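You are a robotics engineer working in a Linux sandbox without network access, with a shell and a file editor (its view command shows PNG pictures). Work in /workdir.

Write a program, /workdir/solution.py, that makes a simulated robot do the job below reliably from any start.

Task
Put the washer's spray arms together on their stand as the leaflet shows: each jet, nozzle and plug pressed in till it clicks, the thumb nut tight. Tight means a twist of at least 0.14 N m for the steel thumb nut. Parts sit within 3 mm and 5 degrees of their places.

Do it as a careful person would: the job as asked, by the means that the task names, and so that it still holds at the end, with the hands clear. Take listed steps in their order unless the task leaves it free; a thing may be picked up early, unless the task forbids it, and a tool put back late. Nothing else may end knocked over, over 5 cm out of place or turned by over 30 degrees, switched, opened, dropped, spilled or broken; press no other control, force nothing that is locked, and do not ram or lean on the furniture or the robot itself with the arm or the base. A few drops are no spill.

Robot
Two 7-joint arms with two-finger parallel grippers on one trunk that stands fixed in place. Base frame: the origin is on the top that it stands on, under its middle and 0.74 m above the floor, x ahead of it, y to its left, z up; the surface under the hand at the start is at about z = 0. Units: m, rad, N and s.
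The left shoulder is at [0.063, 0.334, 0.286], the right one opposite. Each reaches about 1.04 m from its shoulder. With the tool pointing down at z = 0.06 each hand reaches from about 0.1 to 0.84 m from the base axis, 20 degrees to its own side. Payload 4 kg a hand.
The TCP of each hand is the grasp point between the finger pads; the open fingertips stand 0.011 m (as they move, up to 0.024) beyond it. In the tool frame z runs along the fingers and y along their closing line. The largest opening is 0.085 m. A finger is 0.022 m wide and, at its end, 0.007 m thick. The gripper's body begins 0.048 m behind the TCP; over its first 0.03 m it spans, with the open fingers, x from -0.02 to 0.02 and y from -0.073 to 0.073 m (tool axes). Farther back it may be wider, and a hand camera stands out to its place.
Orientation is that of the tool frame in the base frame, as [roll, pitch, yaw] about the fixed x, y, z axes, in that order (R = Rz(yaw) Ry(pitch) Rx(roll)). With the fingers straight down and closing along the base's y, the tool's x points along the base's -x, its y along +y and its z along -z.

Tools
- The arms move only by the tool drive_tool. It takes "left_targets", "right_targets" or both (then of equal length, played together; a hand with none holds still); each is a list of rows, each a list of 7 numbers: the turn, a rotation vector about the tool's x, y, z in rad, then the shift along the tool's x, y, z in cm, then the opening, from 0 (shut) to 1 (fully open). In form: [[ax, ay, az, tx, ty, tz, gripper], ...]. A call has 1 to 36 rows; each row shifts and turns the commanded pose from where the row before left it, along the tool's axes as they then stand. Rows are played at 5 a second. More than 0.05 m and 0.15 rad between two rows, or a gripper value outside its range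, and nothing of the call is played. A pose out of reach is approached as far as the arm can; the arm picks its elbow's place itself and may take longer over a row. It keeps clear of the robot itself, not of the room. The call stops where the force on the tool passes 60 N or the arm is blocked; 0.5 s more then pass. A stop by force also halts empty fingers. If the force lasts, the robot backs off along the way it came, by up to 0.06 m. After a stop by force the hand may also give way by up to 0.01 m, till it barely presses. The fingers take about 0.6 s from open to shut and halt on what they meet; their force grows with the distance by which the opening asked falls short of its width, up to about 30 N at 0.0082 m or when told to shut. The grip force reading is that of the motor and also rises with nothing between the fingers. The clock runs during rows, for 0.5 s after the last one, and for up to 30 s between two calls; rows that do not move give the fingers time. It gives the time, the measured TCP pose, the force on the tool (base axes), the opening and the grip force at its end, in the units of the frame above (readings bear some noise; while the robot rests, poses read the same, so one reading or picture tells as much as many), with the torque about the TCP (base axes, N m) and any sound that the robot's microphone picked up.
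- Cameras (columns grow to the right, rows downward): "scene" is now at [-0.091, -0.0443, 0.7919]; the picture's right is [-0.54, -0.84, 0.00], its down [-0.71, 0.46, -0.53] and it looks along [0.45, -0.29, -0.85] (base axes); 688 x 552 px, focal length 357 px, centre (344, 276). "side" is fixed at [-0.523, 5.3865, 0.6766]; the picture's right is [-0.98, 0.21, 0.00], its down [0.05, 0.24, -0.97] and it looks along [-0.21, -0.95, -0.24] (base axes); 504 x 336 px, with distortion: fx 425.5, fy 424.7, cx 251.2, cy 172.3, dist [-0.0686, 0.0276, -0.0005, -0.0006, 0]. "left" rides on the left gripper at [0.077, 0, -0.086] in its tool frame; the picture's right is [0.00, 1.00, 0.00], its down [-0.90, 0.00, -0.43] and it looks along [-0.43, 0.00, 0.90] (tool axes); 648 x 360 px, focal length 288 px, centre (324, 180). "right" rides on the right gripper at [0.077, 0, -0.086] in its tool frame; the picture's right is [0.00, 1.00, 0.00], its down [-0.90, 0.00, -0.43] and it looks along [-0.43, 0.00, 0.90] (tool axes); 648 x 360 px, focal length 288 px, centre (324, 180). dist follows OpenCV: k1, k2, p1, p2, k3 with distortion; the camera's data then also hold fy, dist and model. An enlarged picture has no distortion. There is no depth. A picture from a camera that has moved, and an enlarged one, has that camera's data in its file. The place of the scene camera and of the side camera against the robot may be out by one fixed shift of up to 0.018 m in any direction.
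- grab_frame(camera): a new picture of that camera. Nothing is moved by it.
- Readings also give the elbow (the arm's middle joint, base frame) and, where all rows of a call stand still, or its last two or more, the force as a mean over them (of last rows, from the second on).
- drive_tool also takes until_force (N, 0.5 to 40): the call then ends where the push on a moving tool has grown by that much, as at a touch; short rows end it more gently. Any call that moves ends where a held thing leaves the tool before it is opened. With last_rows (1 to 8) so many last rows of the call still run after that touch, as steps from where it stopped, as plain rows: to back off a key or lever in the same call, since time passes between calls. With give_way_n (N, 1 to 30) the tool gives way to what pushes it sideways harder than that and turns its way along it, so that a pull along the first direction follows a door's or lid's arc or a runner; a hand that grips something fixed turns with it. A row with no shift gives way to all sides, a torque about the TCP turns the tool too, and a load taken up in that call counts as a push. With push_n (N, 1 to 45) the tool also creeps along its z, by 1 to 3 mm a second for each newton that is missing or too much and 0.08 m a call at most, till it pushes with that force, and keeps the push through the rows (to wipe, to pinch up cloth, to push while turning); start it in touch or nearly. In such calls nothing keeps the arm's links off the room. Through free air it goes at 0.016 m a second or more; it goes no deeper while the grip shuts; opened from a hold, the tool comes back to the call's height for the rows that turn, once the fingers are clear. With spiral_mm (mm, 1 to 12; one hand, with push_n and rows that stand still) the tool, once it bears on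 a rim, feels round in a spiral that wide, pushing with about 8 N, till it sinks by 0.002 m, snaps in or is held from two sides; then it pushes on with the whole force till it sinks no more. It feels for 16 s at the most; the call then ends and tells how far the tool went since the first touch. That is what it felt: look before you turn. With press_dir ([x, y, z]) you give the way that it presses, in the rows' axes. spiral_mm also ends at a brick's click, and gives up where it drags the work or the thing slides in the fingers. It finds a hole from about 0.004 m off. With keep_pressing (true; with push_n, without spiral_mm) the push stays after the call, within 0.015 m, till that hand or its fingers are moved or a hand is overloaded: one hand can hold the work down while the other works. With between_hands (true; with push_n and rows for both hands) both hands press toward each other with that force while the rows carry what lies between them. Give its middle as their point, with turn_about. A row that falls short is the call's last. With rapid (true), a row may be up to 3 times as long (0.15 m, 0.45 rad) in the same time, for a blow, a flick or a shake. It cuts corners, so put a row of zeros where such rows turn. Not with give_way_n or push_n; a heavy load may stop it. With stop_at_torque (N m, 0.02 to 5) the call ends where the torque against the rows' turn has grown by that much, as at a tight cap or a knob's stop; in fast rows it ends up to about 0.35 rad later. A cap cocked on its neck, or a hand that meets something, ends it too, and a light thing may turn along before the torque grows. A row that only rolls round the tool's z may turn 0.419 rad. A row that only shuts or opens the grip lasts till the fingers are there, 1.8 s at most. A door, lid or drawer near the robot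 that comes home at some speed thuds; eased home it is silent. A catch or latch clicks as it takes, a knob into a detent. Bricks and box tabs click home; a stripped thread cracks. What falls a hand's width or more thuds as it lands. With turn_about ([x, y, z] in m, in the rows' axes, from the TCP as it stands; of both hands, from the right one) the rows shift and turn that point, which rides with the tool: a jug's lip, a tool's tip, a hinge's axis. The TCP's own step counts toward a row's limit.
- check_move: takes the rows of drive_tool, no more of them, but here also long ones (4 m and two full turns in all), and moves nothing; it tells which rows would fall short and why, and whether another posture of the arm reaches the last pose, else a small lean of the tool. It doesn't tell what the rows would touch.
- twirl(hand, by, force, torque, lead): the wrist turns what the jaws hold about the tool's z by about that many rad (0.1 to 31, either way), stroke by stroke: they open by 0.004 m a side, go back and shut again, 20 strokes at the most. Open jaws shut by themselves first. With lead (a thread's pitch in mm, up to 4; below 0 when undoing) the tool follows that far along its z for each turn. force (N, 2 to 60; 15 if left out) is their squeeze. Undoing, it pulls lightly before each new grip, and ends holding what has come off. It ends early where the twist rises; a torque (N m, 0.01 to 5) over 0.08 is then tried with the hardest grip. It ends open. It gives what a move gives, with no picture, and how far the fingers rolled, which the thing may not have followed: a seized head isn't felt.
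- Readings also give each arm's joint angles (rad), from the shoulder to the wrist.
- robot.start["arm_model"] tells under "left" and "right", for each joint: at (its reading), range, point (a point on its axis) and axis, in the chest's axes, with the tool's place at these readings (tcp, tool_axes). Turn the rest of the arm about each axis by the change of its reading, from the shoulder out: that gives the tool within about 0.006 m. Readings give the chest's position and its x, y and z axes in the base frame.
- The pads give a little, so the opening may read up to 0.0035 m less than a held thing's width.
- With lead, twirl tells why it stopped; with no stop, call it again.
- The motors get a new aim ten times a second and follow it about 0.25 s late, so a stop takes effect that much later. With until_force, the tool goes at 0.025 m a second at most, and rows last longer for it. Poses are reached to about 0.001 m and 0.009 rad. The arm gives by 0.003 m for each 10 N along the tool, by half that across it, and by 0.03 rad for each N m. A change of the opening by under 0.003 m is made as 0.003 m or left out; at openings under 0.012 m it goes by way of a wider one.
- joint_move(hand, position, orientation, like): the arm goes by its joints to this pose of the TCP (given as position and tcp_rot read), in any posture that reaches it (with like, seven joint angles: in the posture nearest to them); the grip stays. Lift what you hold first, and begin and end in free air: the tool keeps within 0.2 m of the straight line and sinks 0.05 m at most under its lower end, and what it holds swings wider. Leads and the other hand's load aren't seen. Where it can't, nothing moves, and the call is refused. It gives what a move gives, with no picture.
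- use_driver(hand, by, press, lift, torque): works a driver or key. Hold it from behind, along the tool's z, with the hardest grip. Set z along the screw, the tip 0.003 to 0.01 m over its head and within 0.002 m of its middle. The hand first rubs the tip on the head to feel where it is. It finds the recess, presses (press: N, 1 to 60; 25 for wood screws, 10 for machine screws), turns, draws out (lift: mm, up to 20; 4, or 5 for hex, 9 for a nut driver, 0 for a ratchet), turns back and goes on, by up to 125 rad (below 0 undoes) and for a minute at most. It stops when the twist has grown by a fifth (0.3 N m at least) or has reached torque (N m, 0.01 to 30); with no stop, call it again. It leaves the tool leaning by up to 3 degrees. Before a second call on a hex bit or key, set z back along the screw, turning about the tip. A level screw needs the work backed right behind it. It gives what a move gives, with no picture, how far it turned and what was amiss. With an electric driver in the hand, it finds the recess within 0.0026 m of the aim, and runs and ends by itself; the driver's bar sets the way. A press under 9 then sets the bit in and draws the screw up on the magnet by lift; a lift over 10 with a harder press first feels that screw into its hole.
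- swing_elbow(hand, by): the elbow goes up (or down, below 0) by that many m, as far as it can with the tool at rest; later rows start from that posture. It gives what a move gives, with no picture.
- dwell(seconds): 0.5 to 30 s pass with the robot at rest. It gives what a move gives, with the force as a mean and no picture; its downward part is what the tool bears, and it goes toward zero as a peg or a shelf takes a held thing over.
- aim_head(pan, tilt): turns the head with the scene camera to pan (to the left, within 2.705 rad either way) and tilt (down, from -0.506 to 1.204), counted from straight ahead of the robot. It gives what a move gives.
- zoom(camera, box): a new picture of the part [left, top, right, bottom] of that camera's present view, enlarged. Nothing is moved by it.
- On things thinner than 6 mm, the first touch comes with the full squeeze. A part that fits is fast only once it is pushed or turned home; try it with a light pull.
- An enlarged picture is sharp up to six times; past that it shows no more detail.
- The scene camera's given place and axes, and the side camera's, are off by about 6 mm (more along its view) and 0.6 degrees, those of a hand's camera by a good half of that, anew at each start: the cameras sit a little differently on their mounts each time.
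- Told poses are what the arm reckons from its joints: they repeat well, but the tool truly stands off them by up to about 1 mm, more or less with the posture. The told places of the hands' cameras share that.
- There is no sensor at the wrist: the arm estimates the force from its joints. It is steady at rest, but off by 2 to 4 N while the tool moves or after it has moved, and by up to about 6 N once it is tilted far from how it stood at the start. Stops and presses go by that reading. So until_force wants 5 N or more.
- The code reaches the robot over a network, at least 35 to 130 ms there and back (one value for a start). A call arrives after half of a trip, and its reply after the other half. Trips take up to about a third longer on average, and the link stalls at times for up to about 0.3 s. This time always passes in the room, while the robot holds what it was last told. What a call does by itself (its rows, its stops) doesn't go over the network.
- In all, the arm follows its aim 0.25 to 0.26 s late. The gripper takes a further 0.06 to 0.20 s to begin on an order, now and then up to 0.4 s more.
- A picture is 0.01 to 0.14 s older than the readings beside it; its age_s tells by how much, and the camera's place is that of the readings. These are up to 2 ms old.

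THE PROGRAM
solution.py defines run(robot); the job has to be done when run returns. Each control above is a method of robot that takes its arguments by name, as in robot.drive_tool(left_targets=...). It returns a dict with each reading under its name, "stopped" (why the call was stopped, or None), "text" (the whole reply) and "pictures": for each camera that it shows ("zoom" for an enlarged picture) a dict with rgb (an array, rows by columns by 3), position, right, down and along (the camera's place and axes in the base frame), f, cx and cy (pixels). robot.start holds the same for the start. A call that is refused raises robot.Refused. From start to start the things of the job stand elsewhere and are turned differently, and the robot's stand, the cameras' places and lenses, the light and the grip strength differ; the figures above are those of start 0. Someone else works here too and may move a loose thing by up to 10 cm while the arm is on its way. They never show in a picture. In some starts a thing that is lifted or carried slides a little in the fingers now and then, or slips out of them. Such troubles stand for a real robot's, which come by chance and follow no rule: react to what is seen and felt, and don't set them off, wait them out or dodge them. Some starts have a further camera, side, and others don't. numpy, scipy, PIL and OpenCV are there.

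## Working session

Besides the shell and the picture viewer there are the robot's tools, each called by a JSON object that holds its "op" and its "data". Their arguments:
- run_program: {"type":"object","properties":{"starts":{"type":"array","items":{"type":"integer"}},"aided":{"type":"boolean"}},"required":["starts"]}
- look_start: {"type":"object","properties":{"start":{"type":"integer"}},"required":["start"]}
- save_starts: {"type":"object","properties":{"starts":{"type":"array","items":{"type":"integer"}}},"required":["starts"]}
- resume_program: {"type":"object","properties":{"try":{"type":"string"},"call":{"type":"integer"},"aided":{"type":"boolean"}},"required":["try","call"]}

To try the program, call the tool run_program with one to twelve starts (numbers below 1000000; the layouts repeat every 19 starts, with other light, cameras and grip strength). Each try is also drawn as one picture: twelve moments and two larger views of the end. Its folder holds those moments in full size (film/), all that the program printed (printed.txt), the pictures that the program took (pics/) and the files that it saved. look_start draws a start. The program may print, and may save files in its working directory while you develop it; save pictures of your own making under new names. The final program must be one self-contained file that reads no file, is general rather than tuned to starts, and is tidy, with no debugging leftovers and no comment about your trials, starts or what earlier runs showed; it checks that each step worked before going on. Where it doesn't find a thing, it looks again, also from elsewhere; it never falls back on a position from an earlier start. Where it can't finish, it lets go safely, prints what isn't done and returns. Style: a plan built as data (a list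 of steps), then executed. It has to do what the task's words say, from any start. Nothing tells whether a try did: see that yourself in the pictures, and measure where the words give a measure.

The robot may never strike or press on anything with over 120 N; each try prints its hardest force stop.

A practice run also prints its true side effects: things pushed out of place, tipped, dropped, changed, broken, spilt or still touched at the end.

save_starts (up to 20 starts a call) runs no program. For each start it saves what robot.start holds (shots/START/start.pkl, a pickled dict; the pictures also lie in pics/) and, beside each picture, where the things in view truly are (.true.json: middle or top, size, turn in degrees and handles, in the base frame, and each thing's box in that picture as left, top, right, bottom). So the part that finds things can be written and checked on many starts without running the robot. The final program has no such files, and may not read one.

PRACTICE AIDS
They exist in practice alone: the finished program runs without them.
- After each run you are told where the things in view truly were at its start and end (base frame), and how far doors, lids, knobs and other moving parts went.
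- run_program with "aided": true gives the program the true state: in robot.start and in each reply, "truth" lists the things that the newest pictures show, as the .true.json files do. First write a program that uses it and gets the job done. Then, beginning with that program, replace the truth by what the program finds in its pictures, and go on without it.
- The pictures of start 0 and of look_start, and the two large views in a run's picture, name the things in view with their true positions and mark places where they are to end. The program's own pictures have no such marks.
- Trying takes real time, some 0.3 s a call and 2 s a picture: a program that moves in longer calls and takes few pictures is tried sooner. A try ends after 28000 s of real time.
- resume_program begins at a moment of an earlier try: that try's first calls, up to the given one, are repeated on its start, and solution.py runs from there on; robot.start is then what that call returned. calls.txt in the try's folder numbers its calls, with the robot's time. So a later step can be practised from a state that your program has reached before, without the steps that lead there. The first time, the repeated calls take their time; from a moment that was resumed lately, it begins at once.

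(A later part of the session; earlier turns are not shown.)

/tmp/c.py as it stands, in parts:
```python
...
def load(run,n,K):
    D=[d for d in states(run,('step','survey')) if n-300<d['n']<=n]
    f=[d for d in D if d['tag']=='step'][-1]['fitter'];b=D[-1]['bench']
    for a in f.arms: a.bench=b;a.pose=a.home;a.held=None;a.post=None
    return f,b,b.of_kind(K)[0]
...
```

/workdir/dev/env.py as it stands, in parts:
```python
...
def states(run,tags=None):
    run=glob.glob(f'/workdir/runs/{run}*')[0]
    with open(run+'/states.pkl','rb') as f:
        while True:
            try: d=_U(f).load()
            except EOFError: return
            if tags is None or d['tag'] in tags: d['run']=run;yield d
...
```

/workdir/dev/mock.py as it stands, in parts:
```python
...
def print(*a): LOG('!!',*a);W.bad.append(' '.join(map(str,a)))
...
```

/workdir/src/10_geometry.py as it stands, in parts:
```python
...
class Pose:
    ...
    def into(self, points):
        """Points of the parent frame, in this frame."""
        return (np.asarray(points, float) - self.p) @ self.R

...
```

```bash
cd /workdir && ls shots | head -70 | tr '\n' ' '; echo; ls shots/1000 shots/1000/pics; python3 - <<'P'
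import json,glob
for f in sorted(glob.glob('shots/1004/pics/*.true.json')):
    d=json.load(open(f))
    print(f, type(d))
    items = d if isinstance(d,list) else d.get('things',d)
    for t in (items if isinstance(items,list) else items.items()):
        s=str(t)
        if 'leaf' in s.lower() or 'stand' in s.lower() or 'easel' in s.lower(): print('  ',s[:400])
P
cat /tmp/d10.py; cat dev/env.py
```

```text
0 1 10 1000 1001 1002 1003 1004 1005 1006 1007 1008 1009 1010 1011 1012 1013 1014 1015 1016 1017 1018 1019 1020 1021 1022 1023 1024 1025 1026 1027 1028 1029 1030 1031 1032 1033 1034 1035 1036 1037 1038 1039 1040 1041 1042 1043 1044 1045 1046 1047 1048 1049 1050 1051 1052 1053 1054 1055 1056 1057 1058 11 12 13 14 15 16 17 18 
shots/1000:
pics
start.pkl

shots/1000/pics:
000_left.json
000_left.png
000_left.true.json
000_right.json
000_right.png
000_right.true.json
000_scene.json
000_scene.png
000_scene.true.json
000_side.json
000_side.png
000_side.true.json
shots/1004/pics/000_left.true.json <class 'dict'>
shots/1004/pics/000_right.true.json <class 'dict'>
shots/1004/pics/000_scene.true.json <class 'dict'>
shots/1004/pics/000_side.true.json <class 'dict'>
exec(open('dev/env.py').read())
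import re
T={}
for f in glob.glob('shots/*/pics/*.true.json'):
    s=int(f.split('/')[1])%19
    J=json.load(open(f));J=J if isinstance(J,list) else J.get('things',J)
    for t in J:
        if 'leaflet' in t['name']: T[s]=t
print(T[16])
for run in sorted(glob.glob('runs/05[07]_start*')):
    s=int(run.split('start')[1]);t=T.get(s%19)
    m=re.search(r'stand \[ *(\S+) +(\S+).*yaw (\S+) leaflet \[ *(\S+) +(\S+)',open(run+'/log.txt').read())
    sc=next(states(run[5:],('surveyed',)))['scout'];L=sc.bench.stand*sc.bench.leaflet
    print(s,s%19,'merit %.2f'%sc.leaflet_merit,np.round(L.into(np.array(t['centre']))*1000,1),'yaw %.1f'%(math.degrees(L.yaw)-t['yaw']-90))
import glob,pickle,json,time,sys
from PIL import Image
for _f in sorted(glob.glob('/workdir/src/*.py')): exec(compile(open(_f).read(),_f,'exec'))
np.set_printoptions(precision=3,suppress=True,linewidth=170)
def start(s): return pickle.load(open(f'/workdir/shots/{s}/start.pkl','rb'))
def sheet(ims,cols,out='/workdir/pics/m.png'):
    h=max(i.shape[0] for i in ims);w=max(i.shape[1] for i in ims);W=np.zeros((h*((len(ims)+cols-1)//cols),w*cols,3),np.uint8)
    for k,i in enumerate(ims):
        if i.ndim==2:i=np.dstack([i]*3)
        W[k//cols*h:k//cols*h+i.shape[0],k%cols*w:k%cols*w+i.shape[1]]=np.clip(i,0,255)
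    Image.fromarray(W).save(out)
def overlay(view,items,gain=1.5,up=1,crop=None):
    im=cv2.resize(np.clip(view.rgb*gain,0,255).astype(np.uint8),None,fx=up,fy=up,interpolation=cv2.INTER_CUBIC);allp=[]
    for it in items:
        shape,pose=it[:2];_,px,n,w,_=visible_edges(shape,pose,view,it[2] if len(it)>2 else None);allp.append(px)
        for (u,v),ww in zip((px+.5)*up-.5,w): im[int(round(v)),int(round(u))]=(255,0,255) if ww>.6 else (0,255,255)
    if crop:
        px=np.vstack(allp)*up;c=(px.min(0)+px.max(0))/2;x0=int(np.clip(c[0]-crop[0]/2,0,im.shape[1]-crop[0]));y0=int(np.clip(c[1]-crop[1]/2,0,im.shape[0]-crop[1]));im=im[y0:y0+crop[1],x0:x0+crop[0]]
    return im
def residuals(shape,pose,view,screen=None,reach=3):
    pts,px,n,w,_=visible_edges(shape,pose,view,screen)
    if len(pts)<1: return pts,px,n,w,np.zeros(0),np.zeros(0)
    pl,st=edge_candidates(view,px,n,reach);m=st*np.exp(-.5*(pl/(.6*reach))**2);b=m.argmax(1);e=np.arange(len(b))
    return pts,px,n,w,pl[e,b],m[e,b]
def bundle(build,x0,sig,iters=(6,4,3,3,2,2),verbose=True,fsc=.5):
    """build(x)->[(shape,pose,view,screen)]; x: dict; sig: dict of prior sigmas. Point identity via nearest 3D match."""
    from scipy.spatial import cKDTree
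    names=list(sig);x=dict(x0)
    for reach in iters:
        base=build(x);R=[residuals(*b,reach=reach) for b in base];J=[]
        for k in names:
            h=sig[k]*0.01;x2=dict(x);x2[k]+=h;col=[]
            for b,r in zip(build(x2),R):
                if len(r[0])==0: continue
                p2=b[1].out(b[0].edges(b[1].into(b[2].eye.p))[0]);d,i=cKDTree(p2).query(r[0]);dv=((b[2].pixels(p2[i])-r[1])*r[2]).sum(1)/0.01
                dv[d>0.0003]=0;col.append(dv)
            J.append(np.concatenate(col))
        J=np.array(J).T;res=np.concatenate([r[4] for r in R]);w0=np.concatenate([r[3]*r[5] for r in R]);st=np.array([(x[k]-x0[k])/sig[k] for k in names]);d=np.zeros(len(names))
        for _ in range(5):
            w=w0/(1+((res-J@d)/max(fsc,reach*.25))**2)/.5**2*.3;H=J.T@(J*w[:,None])+np.eye(len(names));d=np.linalg.solve(H,J.T@(w*res)-st)
        for k,dd in zip(names,d): x[k]+=dd*sig[k]
    sd=np.sqrt(np.diag(np.linalg.inv(H)))
    if verbose: print(' '.join('%s=%.2f(%.2f)'%(k,x[k],s*sig[k]) for k,s in zip(names,sd) if k[0]!='_'),'| rms %.2f sup %.2f'%(np.sqrt(np.average((res-J@d)**2,weights=w)),w0.sum()/np.concatenate([r[3] for r in R]).sum()))
    return x
def P6(x,k): return Pose(np.array([x[k+c] for c in 'xyz'])/1000,turn(np.radians([x[k+c] for c in 'abc'])))
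def add6(x,sig,k,sp,sr):
    for c in 'xyz': x[k+c]=0.;sig[k+c]=sp
    for c in 'abc': x[k+c]=0.;sig[k+c]=sr
class _U(pickle.Unpickler):
    def persistent_load(s,k): return None if k[0]=='none' else globals()[k[1]] if k[0]=='cls' else next(x for x in KINDS if x.name==k[1])
def states(run,tags=None):
    run=glob.glob(f'/workdir/runs/{run}*')[0]
    with open(run+'/states.pkl','rb') as f:
        while True:
            try: d=_U(f).load()
            except EOFError: return
            if tags is None or d['tag'] in tags: d['run']=run;yield d
def view_of(d):
    v=d['view'];rgb=np.array(Image.open(zooms(d['run'])[getattr(v,'pic',d['pic'])]))
    return View(dict(rgb=rgb,f=v.f,cx=v.centre[0]+.5,cy=v.centre[1]+.5),v.eye,v.screen)
def zooms(run): return sorted(glob.glob(glob.glob(run if run[0]=='/' else f'/workdir/runs/{run}*')[0]+'/pics/*_zoom.png'),key=lambda f:int(f.split('/')[-1].split('_')[0]))
def mocked(name):
    with open('/tmp/mock/%s.pkl'%name,'rb') as f:
        while True:
            try: yield _U(f).load()
            except EOFError: return
def why(P,move):
    arm,(fh,fl)=move.arm,P.obstacles[move.arm]
    if arm.chain.slack(arm.chain.posture(move.pose))<.06: return 'reach'
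    if arm.ease(move.pose,fl)<.06: return 'links'
    if hand_gap(move.pose,move.opening,fh)<.0003: return 'hand'
    if arm.ease(move.hover,fl)<.06: return 'uplinks'
    if len(move.watch) and fh.hide(move.hover.out(arm.mount.p),move.watch).any(): return 'view'
    return 'ok' if P.strain(move) is not None else 'gap'
from collections import Counter
def ptxt(p): y,l=yaw_and_lean(p);return '%s yaw %.0f lean %.0f'%(np.round(p.p*1000),math.degrees(y),math.degrees(l))
def fit_of(s):
    sc=next(states('021_start0' if s==0 else '038_start%d'%s if s<7 else '039_start%d'%s,('surveyed',)))['scout'];sc=Scout(sc.bench,sc.arms);f=Fitter(sc.bench,sc.arms,sc)
    for a in sc.arms: a.is_calibrated=True
    f.seats={p:Thing(p.kind,f.bench.stand*flat_pose(p.x/1000,p.y/1000,p.yaw,p.z/1000)) for p in LEAFLET_ORDER}
    return f
def show_holds(cases,cols=2,gain=1.3,refit=False):
    ims=[]
    for run,pics in cases:
        for d in states(run,('hold',)):
            if d['pic'] in pics:
                v=view_of(d);arm=d['arm'];r=measure_hold(arm,v) if refit else d['result']
                own=v.seen_from(arm.pose,Solids(finger_solids(arm.width)+palm_solids(arm.width)))
                im=overlay(own,[(arm.held.kind.shape,r.pose)],gain=gain)
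                cv2.putText(im,'%s %d %.2f'%(run[4:],d['pic'],r.support),(5,20),0,.6,(0,255,0),1);ims.append(im)
    sheet(ims,cols)
def _old_state(self,st):
    self.__dict__.update(st)
    if 'aim' in st: self.pose=st['aim'].shifted(st['drift'])
Arm.__setstate__=_old_state
```

```bash
cd /workdir && ls runs | tail -15; ls runs/057_start54 2>/dev/null | head; ls runs | grep 057
```

```text
055_start40
056_start35
056_start40
057_start43
057_start44
057_start45
057_start46
057_start47
057_start48
057_start49
057_start50
057_start51
057_start52
057_start53
057_start54
calls.txt
film
film.png
log.txt
pics
printed.txt
solution.py
states.pkl
057_start43
057_start44
057_start45
057_start46
057_start47
057_start48
057_start49
057_start50
057_start51
057_start52
057_start53
057_start54
```

```bash
cd /workdir && python3 - <<'P'
import json,glob
names=set()
for f in glob.glob('shots/10*/pics/*.true.json'):
    d=json.load(open(f))
    for t in d['things']: names.add(t['name'])
print(sorted(names))
P
cat /tmp/d9.py; grep -n "leaflet" runs/057_start54/log.txt | head; cat > /tmp/d11.py <<'P'
exec(open('dev/env.py').read())
rows={}
for run in sorted(glob.glob('runs/0[345]*_start*')):
    s=int(run.split('start')[1])
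    if int(run[5:8])<44: continue
    try: sc=next(states(run[5:],('surveyed',)))['scout']
    except Exception as e: continue
    L=sc.bench.leaflet
    rows.setdefault(s%19,[]).append('%s:(%.0f %.0f %.1f m%.2f)'%(run[5:8],L.p[0]*1000,L.p[1]*1000,math.degrees(L.yaw),sc.leaflet_merit))
for k in sorted(rows): print(k,' '.join(rows[k][-5:]))
P
python3 /tmp/d11.py
```

```text
['bearing ring', 'black end plug', 'blue wash jet', 'brass bush', 'jet board', 'leaflet', 'narrow rinse arm', 'nozzle board', 'orange wash jet', 'red rinse nozzle', 'spacer sleeve', 'steel thumb nut', 'wide wash arm']
exec(open('dev/env.py').read())
ims=[];want=(100,101,114,115,116,117,119,133,134)
for d in states('057_start54',('survey',)):
    v=d['view'];pic=getattr(v,'pic',d['pic'])
    if pic in want:
        view=view_of(d);b=d['bench'];f=d['focus']
        items=[(NOZZLE.shape,f.pose)] if f else []
        im=overlay(view,items+[(LEAFLET,b.stand*b.leaflet)],gain=1.2);im=cv2.resize(im,(528,int(528*im.shape[0]/im.shape[1])))
        cv2.putText(im,str(pic),(5,20),0,.6,(0,255,0),2);ims.append(im)
        print(pic,f and (f.middle*1000,f.axis),'leaflet',(b.stand*b.leaflet).p*1000,math.degrees((b.stand*b.leaflet).yaw))
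sheet(ims,3)
25:#28 88s stand [ 373.  -151.2    0. ] yaw 0.13 leaflet [204.8   1.    0. ]
0 050:(170 -44 0.5 m0.96) 051:(170 -44 0.4 m0.96) 052:(170 -46 0.8 m0.10)
1 049:(219 -32 0.1 m0.71) 050:(216 -32 0.3 m0.95)
2 050:(213 17 -1.1 m0.62) 055:(209 17 -1.2 m0.66) 056:(208 17 -1.2 m0.68)
3 050:(177 9 -5.0 m0.88) 051:(177 9 -5.0 m0.88)
4 050:(171 60 -6.6 m0.68) 052:(172 59 -6.8 m0.97) 053:(173 59 -6.9 m0.70) 054:(172 60 -6.5 m0.96)
5 057:(207 2 -0.6 m0.10)
6 057:(197 -3 -2.8 m0.79)
7 057:(194 -4 0.8 m0.96)
8 049:(213 12 -0.7 m0.95) 057:(210 13 -0.4 m0.11)
9 057:(214 7 0.8 m0.72)
10 057:(180 -22 4.4 m0.96)
11 057:(198 18 0.6 m0.93)
12 050:(156 -65 -4.4 m0.89) 057:(154 -65 -4.3 m0.84)
13 050:(199 -5 -3.3 m0.10) 057:(197 -5 -3.0 m0.95)
14 050:(186 -1 -7.9 m0.64) 057:(185 3 -8.1 m0.25)
15 049:(202 19 -0.9 m0.82) 050:(201 20 -0.7 m0.84) 057:(203 20 -0.9 m0.73)
16 053:(208 -1 0.0 m0.87) 054:(208 -1 0.0 m0.87) 055:(208 1 0.0 m0.85) 056:(208 2 0.1 m0.86) 057:(205 1 0.0 m0.69)
17 050:(173 -19 -5.1 m0.89)
18 049:(207 -0 0.0 m0.83) 050:(211 2 0.0 m0.77)
```

```bash
cd /workdir && cat > /tmp/d12.py <<'P'
exec(open('dev/env.py').read())
T={}
for f in glob.glob('shots/*/pics/*.true.json'):
    s=int(f.split('/')[1])%19
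    for t in json.load(open(f))['things']:
        if t['name']=='leaflet': T.setdefault(s,[]).append(t)
print(sorted(T)); print(T[sorted(T)[0]][0])
for run in sorted(glob.glob('runs/05[07]_start*')):
    s=int(run.split('start')[1]);t=T.get(s%19)
    if not t: continue
    t=t[0]
    try: sc=next(states(run[5:],('surveyed',)))['scout']
    except Exception: continue
    L=sc.bench.stand*sc.bench.leaflet
    c=t.get('middle') or t.get('centre') or t.get('top')
    print(run[5:],s%19,'merit %.2f'%sc.leaflet_merit,np.round(L.into(np.array(c))*1000,1),'yaw %.1f'%(math.degrees(L.yaw)),t.get('turn',t.get('yaw')))
P
python3 /tmp/d12.py
```

```text
[1, 4, 13]
{'name': 'leaflet', 'centre': [0.687, -0.182, 0.133], 'size': [0.42, 0.193, 0.265], 'yaw': -90.0, 'tilt': 0, 'foot_top_z': [0.0, 0.265], 'box': [211, 160, 234, 184]}
050_start32 13 merit 0.10 [ 94.9  -3.2 133. ] yaw -3.3 -93.0
050_start39 1 merit 0.95 [ 97.5  -0.9 133. ] yaw 0.3 -90.0
050_start42 4 merit 0.68 [ 96.9   0.4 133. ] yaw -6.7 -97.0
057_start51 13 merit 0.95 [ 96.6  -0.2 133. ] yaw -3.0 -93.0
```

```bash
cd /workdir && python3 /tmp/d9.py
```

```text
100 (array([ 540.237, -279.367,    6.582]), array([-1.   ,  0.01 ,  0.001])) leaflet [ 577.823 -149.685    0.   ] 0.14116869180452188
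101 (array([ 543.413, -279.305,    6.145]), array([-1.   ,  0.008,  0.002])) leaflet [ 577.823 -149.685    0.   ] 0.14116869180452188
114 (array([ 571.269, -273.777,    6.682]), array([0.346, 0.938, 0.001])) leaflet [ 577.823 -149.685    0.   ] 0.14116869180452188
115 (array([ 573.224, -270.213,    6.431]), array([ 0.328,  0.945, -0.   ])) leaflet [ 577.823 -149.685    0.   ] 0.14116869180452188
116 (array([ 577.772, -271.948,    6.568]), array([0.065, 0.998, 0.001])) leaflet [ 577.823 -149.685    0.   ] 0.14116869180452188
117 None leaflet [ 577.823 -149.685    0.   ] 0.14116869180452188
119 (array([ 578.652, -285.378,    6.81 ]), array([0.069, 0.998, 0.001])) leaflet [ 577.823 -149.685    0.   ] 0.14116869180452188
133 (array([ 576.927, -238.14 ,    6.77 ]), array([-0.015,  1.   , -0.   ])) leaflet [ 577.823 -149.685    0.   ] 0.14116869180452188
134 (array([ 572.95 , -237.856,    9.269]), array([-0.004,  1.   ,  0.   ])) leaflet [ 577.823 -149.685    0.   ] 0.14116869180452188
```

View /workdir/pics/m.png

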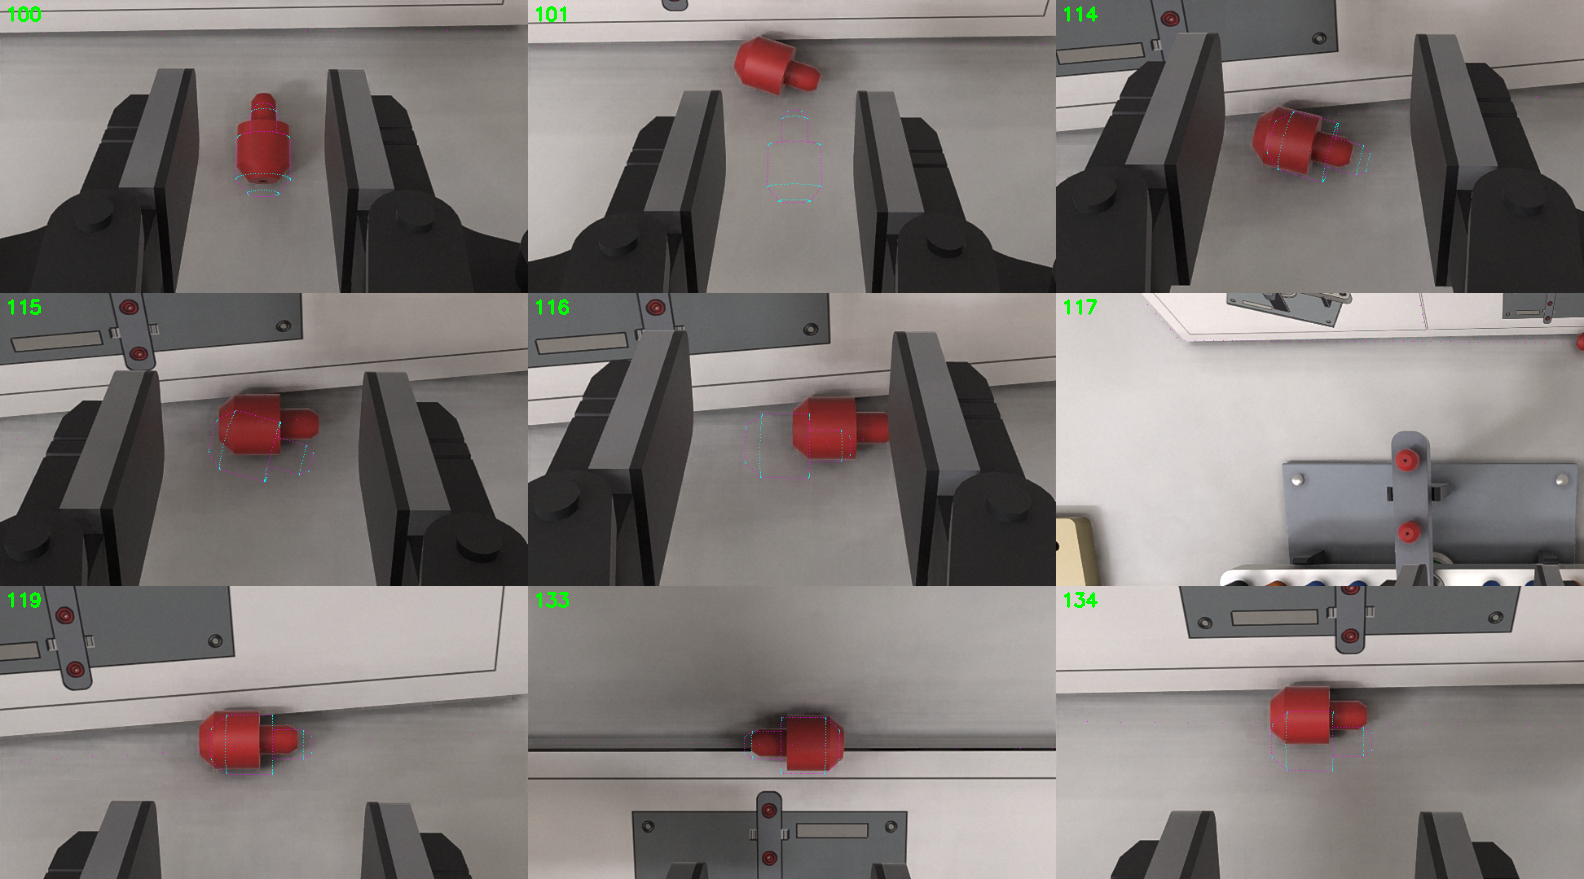

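```bash
cd /workdir && cat src/62_grasps.py && awk -F'[# ]' '$2>0' runs/057_start54/log.txt | grep -v 'survey pic.*boards 2 $' | grep -n -i "nozzle" | sed -n 8,40p | cut -c1-200
```

```text
# ---------------------------------------------------------------- ways of holding a part

FINGER_GAP = 0.0012
LEANS = (0.0, 0.27, -0.27, 0.52, -0.52, 0.66, -0.68, 0.8, 1.0)
TURNING_LEANS = (-0.9, -0.96, 1.12, 1.2)
FINE_LEANS = np.linspace(-0.75, 1.2, 27)

# `lie` is the part's pose once the fingers have closed and drawn it straight.
Grasp = namedtuple("Grasp", "cost pose width lie")


def pinch(point, floor, yaw, lean, width, by_front=False):
    """The tool's pose with the pads' lowest corner at the height `floor`, and their middle (or their front edge)
    level with a point."""
    height, slope = point[2] - floor, max(math.tan(abs(lean)), 1e-6)
    back, front = -height * slope, min(height / slope, 2 * PAD_HALF_WIDTH / math.cos(lean) - height * slope)
    side, axes = math.copysign(1, lean), tool_axes(yaw, lean)
    corner = point - height * UP - side * (front if by_front else (back + front) / 2) * heading(yaw)
    return Pose(corner - axes @ (-side * PAD_HALF_WIDTH, 0.0, fingertip(width)), axes)


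def drawn_straight(thing, point, yaw):
    """A part's pose once fingers that close on a point of it, across `yaw`, have set its axis square to their line."""
    closing = heading(yaw + math.pi / 2)
    square = thing.axis - (thing.axis @ closing) * closing
    rotation = turn(angle_between(thing.axis, square) * unit(cross(thing.axis, square)))
    return Pose(point, rotation) * Pose(-point) * thing.pose


def bar_grasps(thing, level):
    """Grasps across a spray arm, near its middle; the high ones clear the stand's plate."""
    kind, width = thing.kind, 2 * thing.kind.radius
    offsets = (0.0, 0.01, -0.01, 0.02, -0.02, 0.03, -0.03) + (0.05, -0.05, 0.08, -0.08) * (kind is RINSE_ARM)
    lie = drawn_straight(thing, thing.middle, thing.pose.yaw)
    for yaw, offset, lean, (high, floor) in itertools.product(
            (thing.pose.yaw, thing.pose.yaw + math.pi), offsets, (0.0, 0.2, -0.2, 0.4, -0.4, 0.6),
            ((0.0, 0.002), (1.0, PLATE_TOP + 0.002))):
        under = thing.pose.at_height(level).out((offset, 0.0, 0.0))
        pose = pinch(under + (0.65 * kind.height + high * 0.002) * UP, under[2] + floor, yaw, lean, width)
        yield Grasp((45 if kind is WASH_ARM else 20) * abs(offset) + 1.2 * abs(lean) + high, pose, width, lie)


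def upright_grasps(thing, level, leans):
    width, height = 2 * thing.kind.radius, thing.kind.height - NUT_HUB * thing.is_upturned_nut
    floor = level + max(0.0015, height - 0.012)
    point = np.array([*thing.middle[:2], (floor + 2 * (level + height)) / 3])
    for yaw in YAWS:
        lie = drawn_straight(thing, thing.middle, yaw)
        yield from (Grasp(abs(lean), pinch(point, floor, yaw, lean, width), width, lie) for lean in leans)


def axis_point(thing, level, z):
    """A point on the axis of a thing that lies on its side at a level."""
    point = thing.pose.out((0.0, 0.0, z))
    return point if thing.is_askew else np.array([*point[:2], level + thing.kind.radius])


def lying_grasps(thing, level, leans):
    """Grasps across the barrel, also a little askew, and from end to end."""
    kind, width, centre = thing.kind, 2 * thing.kind.radius, axis_point(thing, level, thing.kind.barrel / 2)
    stemward = math.atan2(-thing.axis[1], -thing.axis[0])
    floor = max(level + FINGER_GAP, centre[2] - 0.55 * kind.height)
    for side, skew, lean in itertools.product((0.0, math.pi), (0.0, 0.2, -0.2, 0.38, -0.38), leans):
        yaw = stemward + side + skew
        yield Grasp(0.8 * abs(lean) + 3 * abs(skew), pinch(centre, floor, yaw, lean, width), width,
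                    drawn_straight(thing, centre, yaw))
    length = kind.height + kind.stem
    for side, lean in itertools.product((math.pi / 2, -math.pi / 2), leans) if abs(thing.axis[2]) < 0.2 else ():
        pose = pinch(axis_point(thing, level, kind.height - length / 2), floor, stemward + side, lean, length)
        yield Grasp(0.7 + 0.8 * abs(lean), pose, length, thing.pose)


def corner_grasps(thing, level, leans):
    """Grasps of a lying thing from corner to corner."""
    stemward = math.atan2(-thing.axis[1], -thing.axis[0])
    for side, skew in itertools.product((math.pi / 2, -math.pi / 2), (0.26, -0.26, 0.52, -0.52, 0.79, -0.79)):
        yaw = stemward + side + skew
        reach = thing.points @ heading(yaw + math.pi / 2)
        middle, width = thing.points[[reach.argmin(), reach.argmax()]].mean(0), np.ptp(reach) - 0.001
        for lean in leans:
            pose = pinch(np.array([*middle[:2], level + thing.kind.radius]), level + FINGER_GAP, yaw, lean, width)
            yield Grasp(1.2 + 0.8 * abs(lean), pose, width, thing.pose)


def head_grasps(thing, level):
    """Grasps of a lying peg from behind its head, which leave the stem standing out."""
    kind, width, stemward = thing.kind, 2 * thing.kind.radius, math.atan2(-thing.axis[1], -thing.axis[0])
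    for cost, lean in ((0.0, 0.9), (0.25, 1.02), (0.5, 0.78)):
        overhang = (2 * PAD_HALF_WIDTH * math.sin(lean) + FINGER_GAP - kind.radius) / math.tan(lean)
        front = axis_point(thing, level, float(np.clip(overhang + 0.0065 - kind.stem, 0.0042, 0.0056)))
        pose = pinch(front, level + FINGER_GAP, stemward, lean, width, by_front=True)
        yield Grasp(cost, pose, width, thing.pose)


def fitting_grasps(thing, level):
    """The grasps after which a part can be fitted."""
    if thing.kind.form == "bar":
        return bar_grasps(thing, level)
    if thing.kind.form == "peg":
        return head_grasps(thing, level) if abs(thing.axis[2]) < 0.2 else ()
    return () if thing.is_lying else upright_grasps(thing, level, (0.0,) if thing.kind is NUT else LEANS)


def all_grasps(thing, level):
    if thing.kind.form == "bar":
        return bar_grasps(thing, level)
    if thing.is_lying:
        return itertools.chain(lying_grasps(thing, level, LEANS), fitting_grasps(thing, level))
    return upright_grasps(thing, level, LEANS + TURNING_LEANS * thing.is_upturned_nut)


def tight_grasps(thing, level):
    """Grasps for a small thing in a tight spot: in finer steps, and also with the edge of the pads."""
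    sources = (lying_grasps, corner_grasps) if thing.is_lying else (upright_grasps,)
    for grasp in itertools.chain(*(source(thing, level, FINE_LEANS) for source in sources)):
        yaw, lean = yaw_and_lean(grasp.pose)
        for shift in (0.0, 0.004, -0.004, 0.0075, -0.0075):
            if abs(lean) < 0.35 or shift == 0 or thing.is_lying and shift * lean < 0:
                yield grasp._replace(cost=grasp.cost + 100 * abs(shift), pose=grasp.pose.shifted(shift * heading(yaw)))


def finger_foot(pose, width):
    """The height of the pads' lowest corner."""
    return min(pose.out((x, y, fingertip(width)))[2] for x in (-PAD_HALF_WIDTH, PAD_HALF_WIDTH)
               for y in (-width / 2, width / 2))


def placing(held, width, goal, level):
    """The tool's pose that brings a held part to a goal, or as close over it as keeps the fingers above a level;
    and by how much that falls short."""
    pose = goal * held.pose.inverse()
    short = max(0.0, level + 0.0009 - finger_foot(pose, width))
    return pose.raised(short), short


def swivelled(held, width, pitch, roll=0.0):
    """A held part after it has turned between the pads: about their closing line, and to one side."""
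    pads = Pose((0.0, 0.0, fingertip(width) - 0.008))
    aside = turn(roll * unit(cross(held.axis, (0.0, 1.0, 0.0))))
    return Thing(held.kind, pads * Pose(R=about_y(pitch) @ aside) * pads.inverse() * held.pose)


def rolled(held, pose):
    """A lying part's pose, rolled about its axis so that the fingers that hold it point down as far as they can;
    for one that is held by its ends, also with the fingers leaning."""
    fingers, down = held.pose.R[2], -pose.R[2]
    upright = math.atan2(down[1], down[0]) - math.atan2(fingers[1], fingers[0])
    leans = (0.0, 0.3, -0.3, 0.6, -0.6) if abs(held.axis[1]) > 0.7 else (0.0,)
    return [pose * flat_pose(0, 0, upright + lean) for lean in leans]
372:#787 1059s STEP fit the red nozzle (106, 0, 96) real 1800 cpu 155
377:#801 1086s !! fit the red nozzle: the fingers did not close on the red nozzle
383:#818 1118s  gripped red nozzle 0.90 cost 0.41 w 13.9
385:#820 1125s !! fit the red nozzle: the right arm was stopped: stopped (right hand): the held thing left the tool; the commanded pose is now the measured one
386:#821 1126s !! the red nozzle has slipped from the fingers
387:#821 1126s  search red nozzle 2 [ 0.5 -0.2  0.2]
393:#834 1154s  gripped red nozzle 0.27 cost 0.22 w 13.6
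400:#851 1186s  gripped red nozzle 0.90 cost 0.03 w 13.6
402:#853 1190s !! fit the red nozzle: the right arm was stopped: stopped (right hand): the held thing left the tool; the commanded pose is now the measured one
403:#854 1191s !! the red nozzle has slipped from the fingers
404:#854 1191s  search red nozzle 2 [ 0.5 -0.1  0.1]
409:#868 1238s  gripped red nozzle 1.02 cost 1.25 w 13.9
432:#925 1314s STEP fit the red nozzle (-106, 0, 96) real 2166 cpu 196
438:#939 1379s !! fit the red nozzle: the fingers did not close on the red nozzle
442:#950 1450s !! fit the red nozzle: the fingers did not close on the red nozzle
445:#953 1481s  search red nozzle 1 [ 0.6 -0.3  0. ]
449:#959 1516s  search red nozzle 1 [ 0.6 -0.3  0. ]
455:#973 1600s  swept red nozzle [-0.  -0.1  0. ] [ 561.  -264.6   28.4] yaw -120 lean -23
456:#973 1600s  search red nozzle 1 [ 0.6 -0.3  0. ]
463:#989 1659s  search red nozzle 1 [ 0.6 -0.2  0. ]
467:#1002 1709s !! fit the red nozzle: the fingers did not close on the red nozzle
472:#1012 1766s !! fit the red nozzle: the fingers did not close on the red nozzle
476:#1016 1806s  search red nozzle 1 [ 0.6 -0.2  0. ]
481:#1028 1860s  search red nozzle 1 [ 0.6 -0.2  0. ]
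486:#1045 1940s !! fit the red nozzle: the fingers did not close on the red nozzle
490:#1048 1970s  search red nozzle 1 [ 0.6 -0.2  0. ]
494:#1061 2034s !! fit the red nozzle: the fingers did not close on the red nozzle
499:#1068 2081s  search red nozzle 1 [ 0.6 -0.2  0. ]
504:#1077 2124s  search red nozzle 1 [ 0.6 -0.2  0. ]
508:#1085 2170s  search red nozzle 1 [ 0.6 -0.2  0. ]
511:#1091 2210s !! fit the red nozzle: there is no way to take the red nozzle
513:#1091 2210s  search red nozzle 2 None
529:#1134 2391s  search red nozzle 1 [ 0.6 -0.2  0. ]
```

```bash
cd /workdir && cat src/80_fitter.py
```

```text
# ---------------------------------------------------------------- handling the parts

TOUCH, PRESS, HOLD_DOWN = 8.0, 26.0, 5.0
CATCH = 2000.0  # what a peg's catch resists with, in N for each m of depth
NUT_TORQUE, NUT_PITCH = 0.25, 1.25
HOME = 0.0035  # how high over its seat a picture may show a part that is home


class Fitter:
    """Takes parts, lays them down, and fits them."""

    def __init__(self, bench, arms, scout):
        self.bench, self.arms, self.scout = bench, arms, scout
        self.shunned = []
        self.placed = None
        self.clicks_before = self.misses = 0

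    def planner(self, extra=()):
        return Planner(self.bench, self.arms, self.shunned, list(extra) + solids_of(filter(None, [self.placed])))

    @property
    def holder(self):
        return next((arm for arm in self.arms if arm.held), None)

    def arrive(self, move, opening):
        """Go to a move's hover; a move to which there is no way is shunned from then on."""
        arrived = move.arm.travel(move.hover, opening, solids_of(filter(None, [self.placed])))
        arrived = arrived and (move.brace is None or self.hold_down(move)) and move.arm.can_slide(move.pose)
        if not arrived:
            self.shunned += [move] * 3
        return arrived

    def approach(self, move, opening=None):
        move.arm.take_turn()
        return self.arrive(move, opening)

    def reach(self, choose, what):
        """Go to the hover of the best move to which there is a way."""
        for _ in range(8):
            move = choose()
            if move is None:
                break
            if self.approach(move, None if move.arm.held else move.opening):
                return move
        raise Setback(f"there is no way to {what}")

    def hold_down(self, move):
        """Have the other hand bear on the work for a move whose arm is at its hover. Tells whether it does."""
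        helper = move.arm.other
        if helper.post:
            return True
        touches = itertools.islice(self.planner().bracings(move), 5)
        touch = next((touch for touch in touches if self.arrive(touch, 0.0)), None)
        if touch is None:
            return False
        helper.post = touch.pose
        helper.move([touch.pose.raised(0.004), touch.pose.raised(0.002)])
        for sunk, load in helper.bear_down(touch.pose.into(move.brace), lambda gone, load: np.zeros(3), 0.0):
            if load > HOLD_DOWN or sunk > 0.009:
                break
        if load <= HOLD_DOWN:
            raise Setback("the spray arm is not felt where it is to be held down")
        return True

    def let_up(self):
        """Lift the hand that holds the work down."""
        for arm in self.arms:
            if arm.post:
                above, arm.post = arm.post.raised(0.024), None
                arm.slide(above, 0.015)

    # taking and laying down

    def fetch(self, choose, what):
        """Go to the part that `choose` names, look at it closely, and take it once the picture bears it out;
        one that is partly hidden from close by counts as borne out once a second look round has shown it there."""
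        bench, fresh, refound, last = self.bench, [], [], None
        for _ in range(10):
            move = choose()
            if move is None:
                break
            arm, thing, before = move.arm, move.thing, list(bench.loose)
            is_confirmed = thing in fresh and arm is last.arm and move.pose.is_near(last.pose, 0.02, 0.45)
            if not self.approach(move, move.opening):
                continue
            if not is_confirmed:
                self.scout.take_in([arm.look_at(thing.points, 0.03)], thing.kind, None if thing in refound else thing)
            elif move.grasp:
                return self.grip(move)
            else:
                self.sweep(move)
            fresh, last = [one for one in bench.loose if one not in before] + refound, move
            count = sum(one.kind is thing.kind for one in before)
            if len(bench.of_kind(thing.kind)) < count:
                self.scout.search(thing.kind, count, thing.middle)
                refound = [one for one in bench.loose if np.linalg.norm(one.middle - thing.middle) < 0.005]
                self.shunned += [move] * len(refound)
        raise Setback(f"there is no way to take {what}")

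    def sweep(self, move):
        arm = move.arm
        if arm.feel(move.pose, TOUCH) > 0.004:
            self.give_up(move, f"the fingers met something by the {move.thing.kind.name}")
        self.bench.loose.remove(move.thing)
        arm.feel(move.pose.shifted(move.way), TOUCH)
        arm.slide(move.pose, 0.015)
        arm.slide(move.hover)

    def grip(self, move):
        arm, name = move.arm, move.thing.kind.name
        if arm.feel(move.pose, TOUCH) > 0.004:
            self.give_up(move, f"the fingers met something by the {name}")
        arm.set_grip(0.0)
        if not -0.0045 < arm.width - move.grasp.width < 0.003:
            arm.set_grip(move.opening)
            self.give_up(move, f"the fingers did not close on the {name}")
        arm.held, arm.opening = held_by(move), move.grasp.width
        self.bench.loose.remove(move.thing)
        if not self.draw_off(arm):
            arm.lift(0.03 * unit(move.hover.p - move.pose.p))
        return arm

    def draw_off(self, arm):
        """Lift a held part clear of the spindle. Tells whether it was on it."""
        part = Thing(arm.held.kind, arm.pose * arm.held.pose)
        is_threaded = self.bench.is_on_spindle(part)
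        if is_threaded:
            arm.slide(arm.pose.raised(max(0.015, SPINDLE_TOP + 0.02 - part.foot)), 0.015)
        return is_threaded

    def give_up(self, move, reason):
        self.shunned.append(move)
        move.arm.slide(move.hover)
        raise Setback(reason)

    def lay_down(self, arm, berths):
        """Lay the held part down at a berth; a little aslant, if it has so swivelled that there is no other way."""
        def choose():
            planner, holds = self.planner(), (swivelled(arm.held, arm.opening, pitch) for pitch in (0.0, 0.3, -0.3))
            moves = (planner.best(planner.layings(arm, held, arm.opening, berths, arm.pose)) for held in holds)
            return next(filter(None, moves), None)

        move = self.reach(choose, f"lay down the {arm.held.kind.name}")
        arm.feel(move.pose, TOUCH)
        arm.held = None
        self.bench.loose.append(move.thing)
        arm.set_grip(move.opening)
        arm.slide(move.hover)

    def take(self, seat):
        """Get a part for a seat into a hand that can fit it; by way of the table where it lies awkwardly.
        One that has fallen on a spray arm comes first."""
        bench, kind = self.bench, seat.kind

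        @functools.lru_cache(maxsize=1)
        def berths():
            return self.planner().berths(seat, self.holder.pose.p if self.holder else bench.of_kind(kind)[0].middle)

        def best_for(things):
            planner = self.planner()
            direct = planner.direct_pick(things, seat)
            least = min((cost for cost in planner.seat_costs.values() if cost is not None), default=0.0)
            if not things or direct and direct.cost < least + (4.0 if kind.form == "bar" else 2.6):
                return direct
            return (planner.shifting_pick(things, berths()) or direct) if direct else planner.way_out(things, berths())

        def choose():
            on_stand = [thing for thing in bench.of_kind(kind) if thing.foot > FLANGE_TOP]
            return best_for(on_stand) or best_for(bench.of_kind(kind))

        for _ in range(4):
            if choose() is None:
                self.shunned = []
                self.scout.search(kind, len(bench.of_kind(kind)) + 1)
            if not bench.of_kind(kind):
                raise Setback(f"no {kind.name} is to be seen")
            arm, planner = self.fetch(choose, f"the {kind.name}"), self.planner()
            if planner.best(planner.seatings(arm, arm.held, arm.opening, seat)):
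                return arm
            self.lay_down(arm, berths())
        raise Setback(f"the {kind.name} cannot be held so that it fits")

    # fitting

    def sight(self, arm, seat):
        """Take a picture of the held part and its seat, and note how the part lies in the fingers.
        Gives the view and the seat's pose in it, which is None unless both showed well."""
        mouth = seat.pose.p + UP * (0.0 if seat.kind.form == "peg" else seat_hover(seat) - 0.04)
        view = arm.look_at(np.vstack([arm.pose.out(arm.held.points), mouth]), 0.009)
        hold = measure_hold(arm, view)
        if hold.support > 0.3:
            arm.held = Thing(seat.kind, hold.pose)
        view.screen = arm.screen()
        shown = measure_seat(self.bench, view, seat)
        if seat.kind.form == "peg":
            rim = measure_hole(self.bench, view, Thing(seat.kind, arm.pose * arm.held.pose), shown.pose)
            shown = rim if rim.support > 0.7 and rim.seen > 0.12 else shown
        return view, shown.pose if hold.support > 0.3 and shown.support > 0.25 else None

    def line_up(self, arm, seat):
        """Bring the held part over its seat, till a picture of both shows it there. Gives the move that is left."""
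        kind, error, shown = seat.kind, Pose(), None
        for _ in range(8):
            planner = self.planner()
            move = planner.best(planner.seatings(arm, arm.held, arm.opening, seat))
            if move is None:
                break
            move = move._replace(pose=error * move.pose, hover=error * move.hover)
            is_lined_up = shown and arm.pose.is_near(move.hover, 0.002, 0.02 if kind.form == "bar" else 0.05)
            if not self.approach(move):
                continue
            if is_lined_up:
                return move
            shown = self.sight(arm, seat)[1]
            if shown:
                turned = about_z(wrap(shown.yaw - seat.pose.yaw) * (kind.form == "bar"))
                error = Pose(shown.p, turned) * Pose(-seat.pose.p)
            else:
                self.shunned.append(move)
        raise Setback(f"the {kind.name} could not be lined up")

    def push_course(self, seat, depth, straighten=0.0):
        """Where the head of a peg that is `depth` in its hole has to go sideways under a push: onto the hole's axis,
        and outward as the wash arm tips over its saddle."""
        outward = (seat.pose.p - self.bench.stand.p) * LEVEL
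        distance, _, saddle_height = np.array(SADDLES[0][:3]) / 1000
        lever, height = np.linalg.norm(outward) - distance - SADDLE_HALF, seat.pose.p[2] + 0.019 - saddle_height

        def course(gone, load):
            dip = gone - max(min(load / CATCH, 0.7 * seat.kind.stem) - depth, 0.0) - 0.0004
            tilt = np.clip(dip / lever, 0.0, 0.09) if lever > 0.015 else 0.0
            return straighten * min(load / 6, 1.0) + tilt * height * unit(outward)

        return course

    def sound(self, arm, seat):
        """With the held peg's tip resting on the spray arm, a picture leaves no doubt about its distance.
        Gives the tool's pose that has the tip in the hole's mouth, or None."""
        with arm.under_load():
            view, shown = self.sight(arm, seat)
            tool = arm.pose
        if shown is None:
            return None
        tip = (tool * arm.held.pose).out((0.0, 0.0, -seat.kind.stem))
        on_arm = view.on_plane(view.pixels(tip), shown.p[2])
        arm.held = Thing(seat.kind, arm.held.pose.shifted(tool.R.T @ (on_arm - tip)))
        return tool.shifted(shown.p - on_arm) if np.linalg.norm(shown.p - on_arm) < 0.008 else None

    def insert(self, arm, move, seat):
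        """Set the held peg down on its hole's rim to find the way in, and push it in till it sticks.
        Gives its height over the seat, or None."""
        kind, gap = seat.kind, 0.0015
        mouth = move.hover.shifted(0.0035 * unit(move.hover.R[:, 1] * LEVEL) - HOVER_GAP * UP)
        for attempt in range(4):
            arm.move([arm.pose.at_height(mouth.p[2] + gap + 0.002), mouth.raised(gap + 0.002), mouth.raised(gap)])
            for sunk, load in arm.bear_down(arm.held.middle, self.push_course(seat, 0.0), 0.0):
                is_on_rim = load > 3.5 and sunk - gap < (0.0005 if attempt else 0.004)
                if is_on_rim or load > 11.5 or sunk - gap > 0.009 or self.clicks > self.clicks_before:
                    break
            if not is_on_rim:
                depth = self.depth_in_hole(arm, sunk - gap)
                return kind.stem - min(depth, load / CATCH) if depth > 0.002 else None
            mouth = self.sound(arm, seat)
            if mouth is None:
                break
        return None

    def depth_in_hole(self, arm, sunk):
        """How deep the held peg is in, from how far the tool has sunk and how far it has given way in the fingers."""
        held = arm.held
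        with arm.under_load():
            hold = measure_hold(arm, arm.look_at(arm.pose.out(held.points), 0.009), solids_of(self.bench.fitted))
        if hold.support < 0.5:
            return sunk
        arm.held, tip = Thing(held.kind, hold.pose), -held.kind.stem * UP
        is_upright = (arm.pose * hold.pose).R[2, 2] > 0.935
        return (sunk - arm.pose.R[2] @ (hold.pose.out(tip) - held.pose.out(tip))) * is_upright

    def thread(self, arm, move, seat):
        """Lower the held part on the spindle, till it is so low that it may be let go. Gives its height, or None."""
        kind = seat.kind
        for offset in (0.0, 0.0016, -0.0016):
            aside = offset * heading(yaw_and_lean(move.pose)[0])
            arm.slide(arm.pose.at_height(move.hover.p[2] - 0.012))
            arm.slide(move.hover.shifted(aside - 0.015 * UP))
            for _ in range(1 if kind is NUT else 2):
                arm.feel(move.pose.shifted(aside * (kind is NUT)), TOUCH, 0.002 if kind is NUT else 0.005)
                height = seat_hover(seat) + arm.measured().p[2] - move.hover.p[2]
                if height < (0.0065 if kind.form == "bar" else 0.0098 if kind is NUT else 0.0115):
                    return height
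        return None

    def put(self, arm, seat):
        """Leave the held part in its hole or on the spindle."""
        kind, self.clicks_before = seat.kind, self.clicks
        move = self.line_up(arm, seat)
        height = (self.insert if kind.form == "peg" else self.thread)(arm, move, seat)
        if height is None:
            arm.slide(arm.pose.at_height(move.hover.p[2]))
            self.shunned.append(move)
            raise Setback(f"the {kind.name} does not go in")
        self.placed, arm.held = Thing(kind, seat.pose.raised(max(height, 0.0))), None
        arm.set_grip(move.opening)
        arm.slide(arm.pose.at_height(move.hover.p[2] + 0.012 * (kind.form == "peg")))

    def gauge(self, arm, seat):
        """Look at the placed part; gives its pose as it shows, the seat's, and how high it stands over its seat.
        It counts as lost once it has not shown from three sides."""
        kind = seat.kind
        most = kind.stem + 0.002 if kind.form == "peg" else 0.016
        view = arm.look_at(np.vstack([seat.points, seat.points + most * UP]), 0.018)
        result, shown, height = measure_seated(self.bench, view, seat, most)
        if result.support * min(1.0, result.seen / 0.3) > 0.35:
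            self.placed, self.misses = Thing(kind, seat.pose.raised(max(height, 0.0))), 0
            return result.pose, shown, height
        toppled = kind.form == "peg" and measure_toppled(view, seat)
        if toppled and toppled.support > 0.45:
            self.pull_out(Thing(kind, toppled.pose), seat)
            raise Setback(f"the {kind.name} has keeled over")
        self.shun_view(arm)
        self.misses += 1
        if self.misses == 3:
            self.placed, self.misses, self.shunned = None, 0, []
            self.let_up()
            self.scout.search(kind, len(self.bench.of_kind(kind)) + 1, seat.pose.p)
        raise Setback(f"the {kind.name} does not show in its place")

    def shun_view(self, arm):
        """See to it that the next look is taken from another side."""
        self.shunned += [Move(0.0, arm, Pose(arm.pose.p, about_z(angle) @ arm.pose.R).raised(-0.015), None, 0.0)
                         for angle in np.linspace(-0.5, 0.5, 7)]

    def pull_out(self, thing, seat):
        """Take back a part that sits askew in its hole or on the spindle; till it is held, it counts as placed."""
        placed, self.placed = self.placed, None
        self.bench.loose.append(thing)
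        try:
            berths = self.planner().berths(seat, seat.pose.p)
            move = self.reach(lambda: self.planner().shifting_pick([thing], berths), f"take out the {seat.kind.name}")
            self.grip(move)
        finally:
            if thing in self.bench.loose:
                self.bench.loose.remove(thing)
                self.placed = placed

    def press(self, seat):
        """Press the placed peg with the shut fingers till it clicks; where it binds, rock it under the load.
        Tells whether it has clicked and feels home."""
        def choose():
            planner = self.planner()
            return planner.best(planner.presses(self.placed, seat))

        move, crown = self.reach(choose, f"press the {seat.kind.name}"), (0.0, 0.0, seat.kind.height)
        arm, planned, has_clicked = move.arm, self.placed.pose.out(crown), self.clicks > self.clicks_before
        peg, shown, height = self.gauge(arm, seat)
        straighten = np.clip((shown.p - peg.out(crown)) * LEVEL, -0.002, 0.002)
        touch = move.pose.shifted(peg.out(crown) - planned).raised(-0.002)
        arm.move([touch.raised(0.005), touch.raised(0.003)])
        course = self.push_course(seat, seat.kind.stem - height, straighten)
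        tip = move.pose.into(planned + 0.002 * UP)
        for sunk, load in arm.bear_down(tip, course, 0.6):
            is_done = load > 7 if has_clicked else self.clicks > self.clicks_before
            if is_done or load > PRESS or sunk > height + 0.013:
                break
        pressed = arm.pose
        for radius in (0.0015, 0.003, 0.0045):
            if self.clicks == self.clicks_before and load > PRESS:
                arm.move([pressed.shifted(radius * heading(angle)) for angle in YAWS[::2]] + [pressed])
        felt = arm.measured().out(tip)[2] - shown.out(crown)[2]
        arm.slide(touch.raised(0.026), 0.015)
        return self.clicks > self.clicks_before and felt < 0.0025

    def twirl(self, arm, place, by):
        """Turn the nut for some strokes, with the tool set upright at a place."""
        arm.slide(Pose(place, tool_axes(yaw_and_lean(arm.pose)[0])), 0.015)
        reply = arm.call("twirl", hand=arm.side, by=by, force=20.0, torque=NUT_TORQUE * (1 if by > 0 else 3),
                         lead=math.copysign(NUT_PITCH, by))
        arm.resume()
        arm.grip = arm.opening = arm.width
        return reply

    def tighten(self, seat):
        """Turn the placed nut till it goes no further under the torque. Tells whether it is then home."""
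        move = self.reach(lambda: self.planner().best(self.planner().turnings(seat)), "turn the thumb nut")
        arm, is_tight = move.arm, False
        place = move.pose.p + (self.gauge(arm, seat)[1].p - seat.pose.p) * LEVEL
        for _ in range(8):
            reply = self.twirl(arm, place, 31.0)
            is_tight = "torque asked" in (reply["stopped"] or "") and reply.get("fingers rolled", 0.0) < 1.5
            if is_tight:
                break
        arm.slide(arm.pose.at_height(move.hover.p[2]))
        if self.gauge(arm, seat)[-1] < HOME:
            return is_tight
        self.undo(arm, place)
        return False

    def undo(self, arm, place):
        """Turn back a nut that has stuck on its way down, and take it off."""
        for _ in range(4):
            self.twirl(arm, place + 0.004 * UP, -31.0)
            if arm.width < 2 * NUT.radius + 0.003:
                self.placed, arm.grip = None, 0.0
                arm.held = Thing(NUT, Pose((0.0, 0.0, fingertip(arm.width)), TOOL_DOWN))
                break
        arm.slide(arm.pose.at_height(place[2] + 0.04), 0.015)

    def check(self, seat, arm):
        """Tell from a slanting view whether the placed part is home on the spindle. It is taken back once it has
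        shown too high from three sides."""
        def choose():
            planner = self.planner()
            return planner.best(planner.viewings(seat))

        for _ in range(3):
            if arm is None or unit(arm.pose.out(arm.mount.p) - seat.middle)[2] > 0.95:
                arm = self.reach(choose, f"see the {seat.kind.name}").arm
            pose, _, height = self.gauge(arm, seat)
            if height < HOME:
                return True
            self.shun_view(arm)
            arm = None
        self.pull_out(Thing(seat.kind, pose), seat)
        return False

    @property
    def clicks(self):
        return sum(arm.clicks for arm in self.arms)

    def fit_part(self, seat):
        kind, arm = seat.kind, None
        self.recover(seat, is_due=True)
        try:
            if self.placed is None:
                arm = self.take(seat)
                self.put(arm, seat)
            if kind.form == "peg":
                is_home = self.press(seat)
            else:
                is_home = self.tighten(seat) if kind is NUT else self.check(seat, arm)
        finally:
            self.let_up()
        if not is_home:
            raise Setback(f"the {kind.name} is not home")
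        self.placed, self.shunned = None, []
        self.bench.fitted.append(seat)

    def recover(self, seat, is_due=False):
        """Empty the hands after a setback. A part that was due and was lost by its seat may have dropped onto it."""
        arm = self.holder
        if arm is None:
            return
        part = Thing(arm.held.kind, arm.pose * arm.held.pose)
        arm.set_grip(0.0)
        if arm.width > 0.003:
            if not self.draw_off(arm):
                arm.slide(arm.pose.raised(0.015), 0.015)
            self.lay_down(arm, self.planner().berths(Thing(part.kind, seat.pose), part.middle))
            return
        print(f"the {part.kind.name} has slipped from the fingers")
        arm.held, arm.opening = None, 0.0
        if is_due and np.linalg.norm((part.pose.p - seat.pose.p) * LEVEL) < 0.012:
            self.placed = seat
        else:
            self.scout.search(part.kind, len(self.bench.of_kind(part.kind)) + 1, part.middle)

    def let_go(self, seat):
        """Empty the hands for good: at a berth, or else on whatever lies below."""
        try:
            self.recover(seat)
        except Setback:
            arm = self.holder
            if arm is not None:
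                arm.feel(arm.pose.at_height(0.0), TOUCH)
                arm.held = None
                arm.set_grip(arm.opening + 0.01)
                arm.slide(arm.pose.raised(0.04))

    def free(self, seat, future):
        """Move away the parts for a seat that the solids yet to come would shut in."""
        def shut_in():
            return self.planner(future).shut_in(seat.kind)

        self.recover(seat)
        for _ in self.bench.of_kind(seat.kind):
            if shut_in():
                berths = self.planner(future).berths(seat, shut_in()[0].middle)
                arm = self.fetch(lambda: self.planner().way_out(shut_in(), berths), f"the {seat.kind.name}")
                self.lay_down(arm, berths)
```

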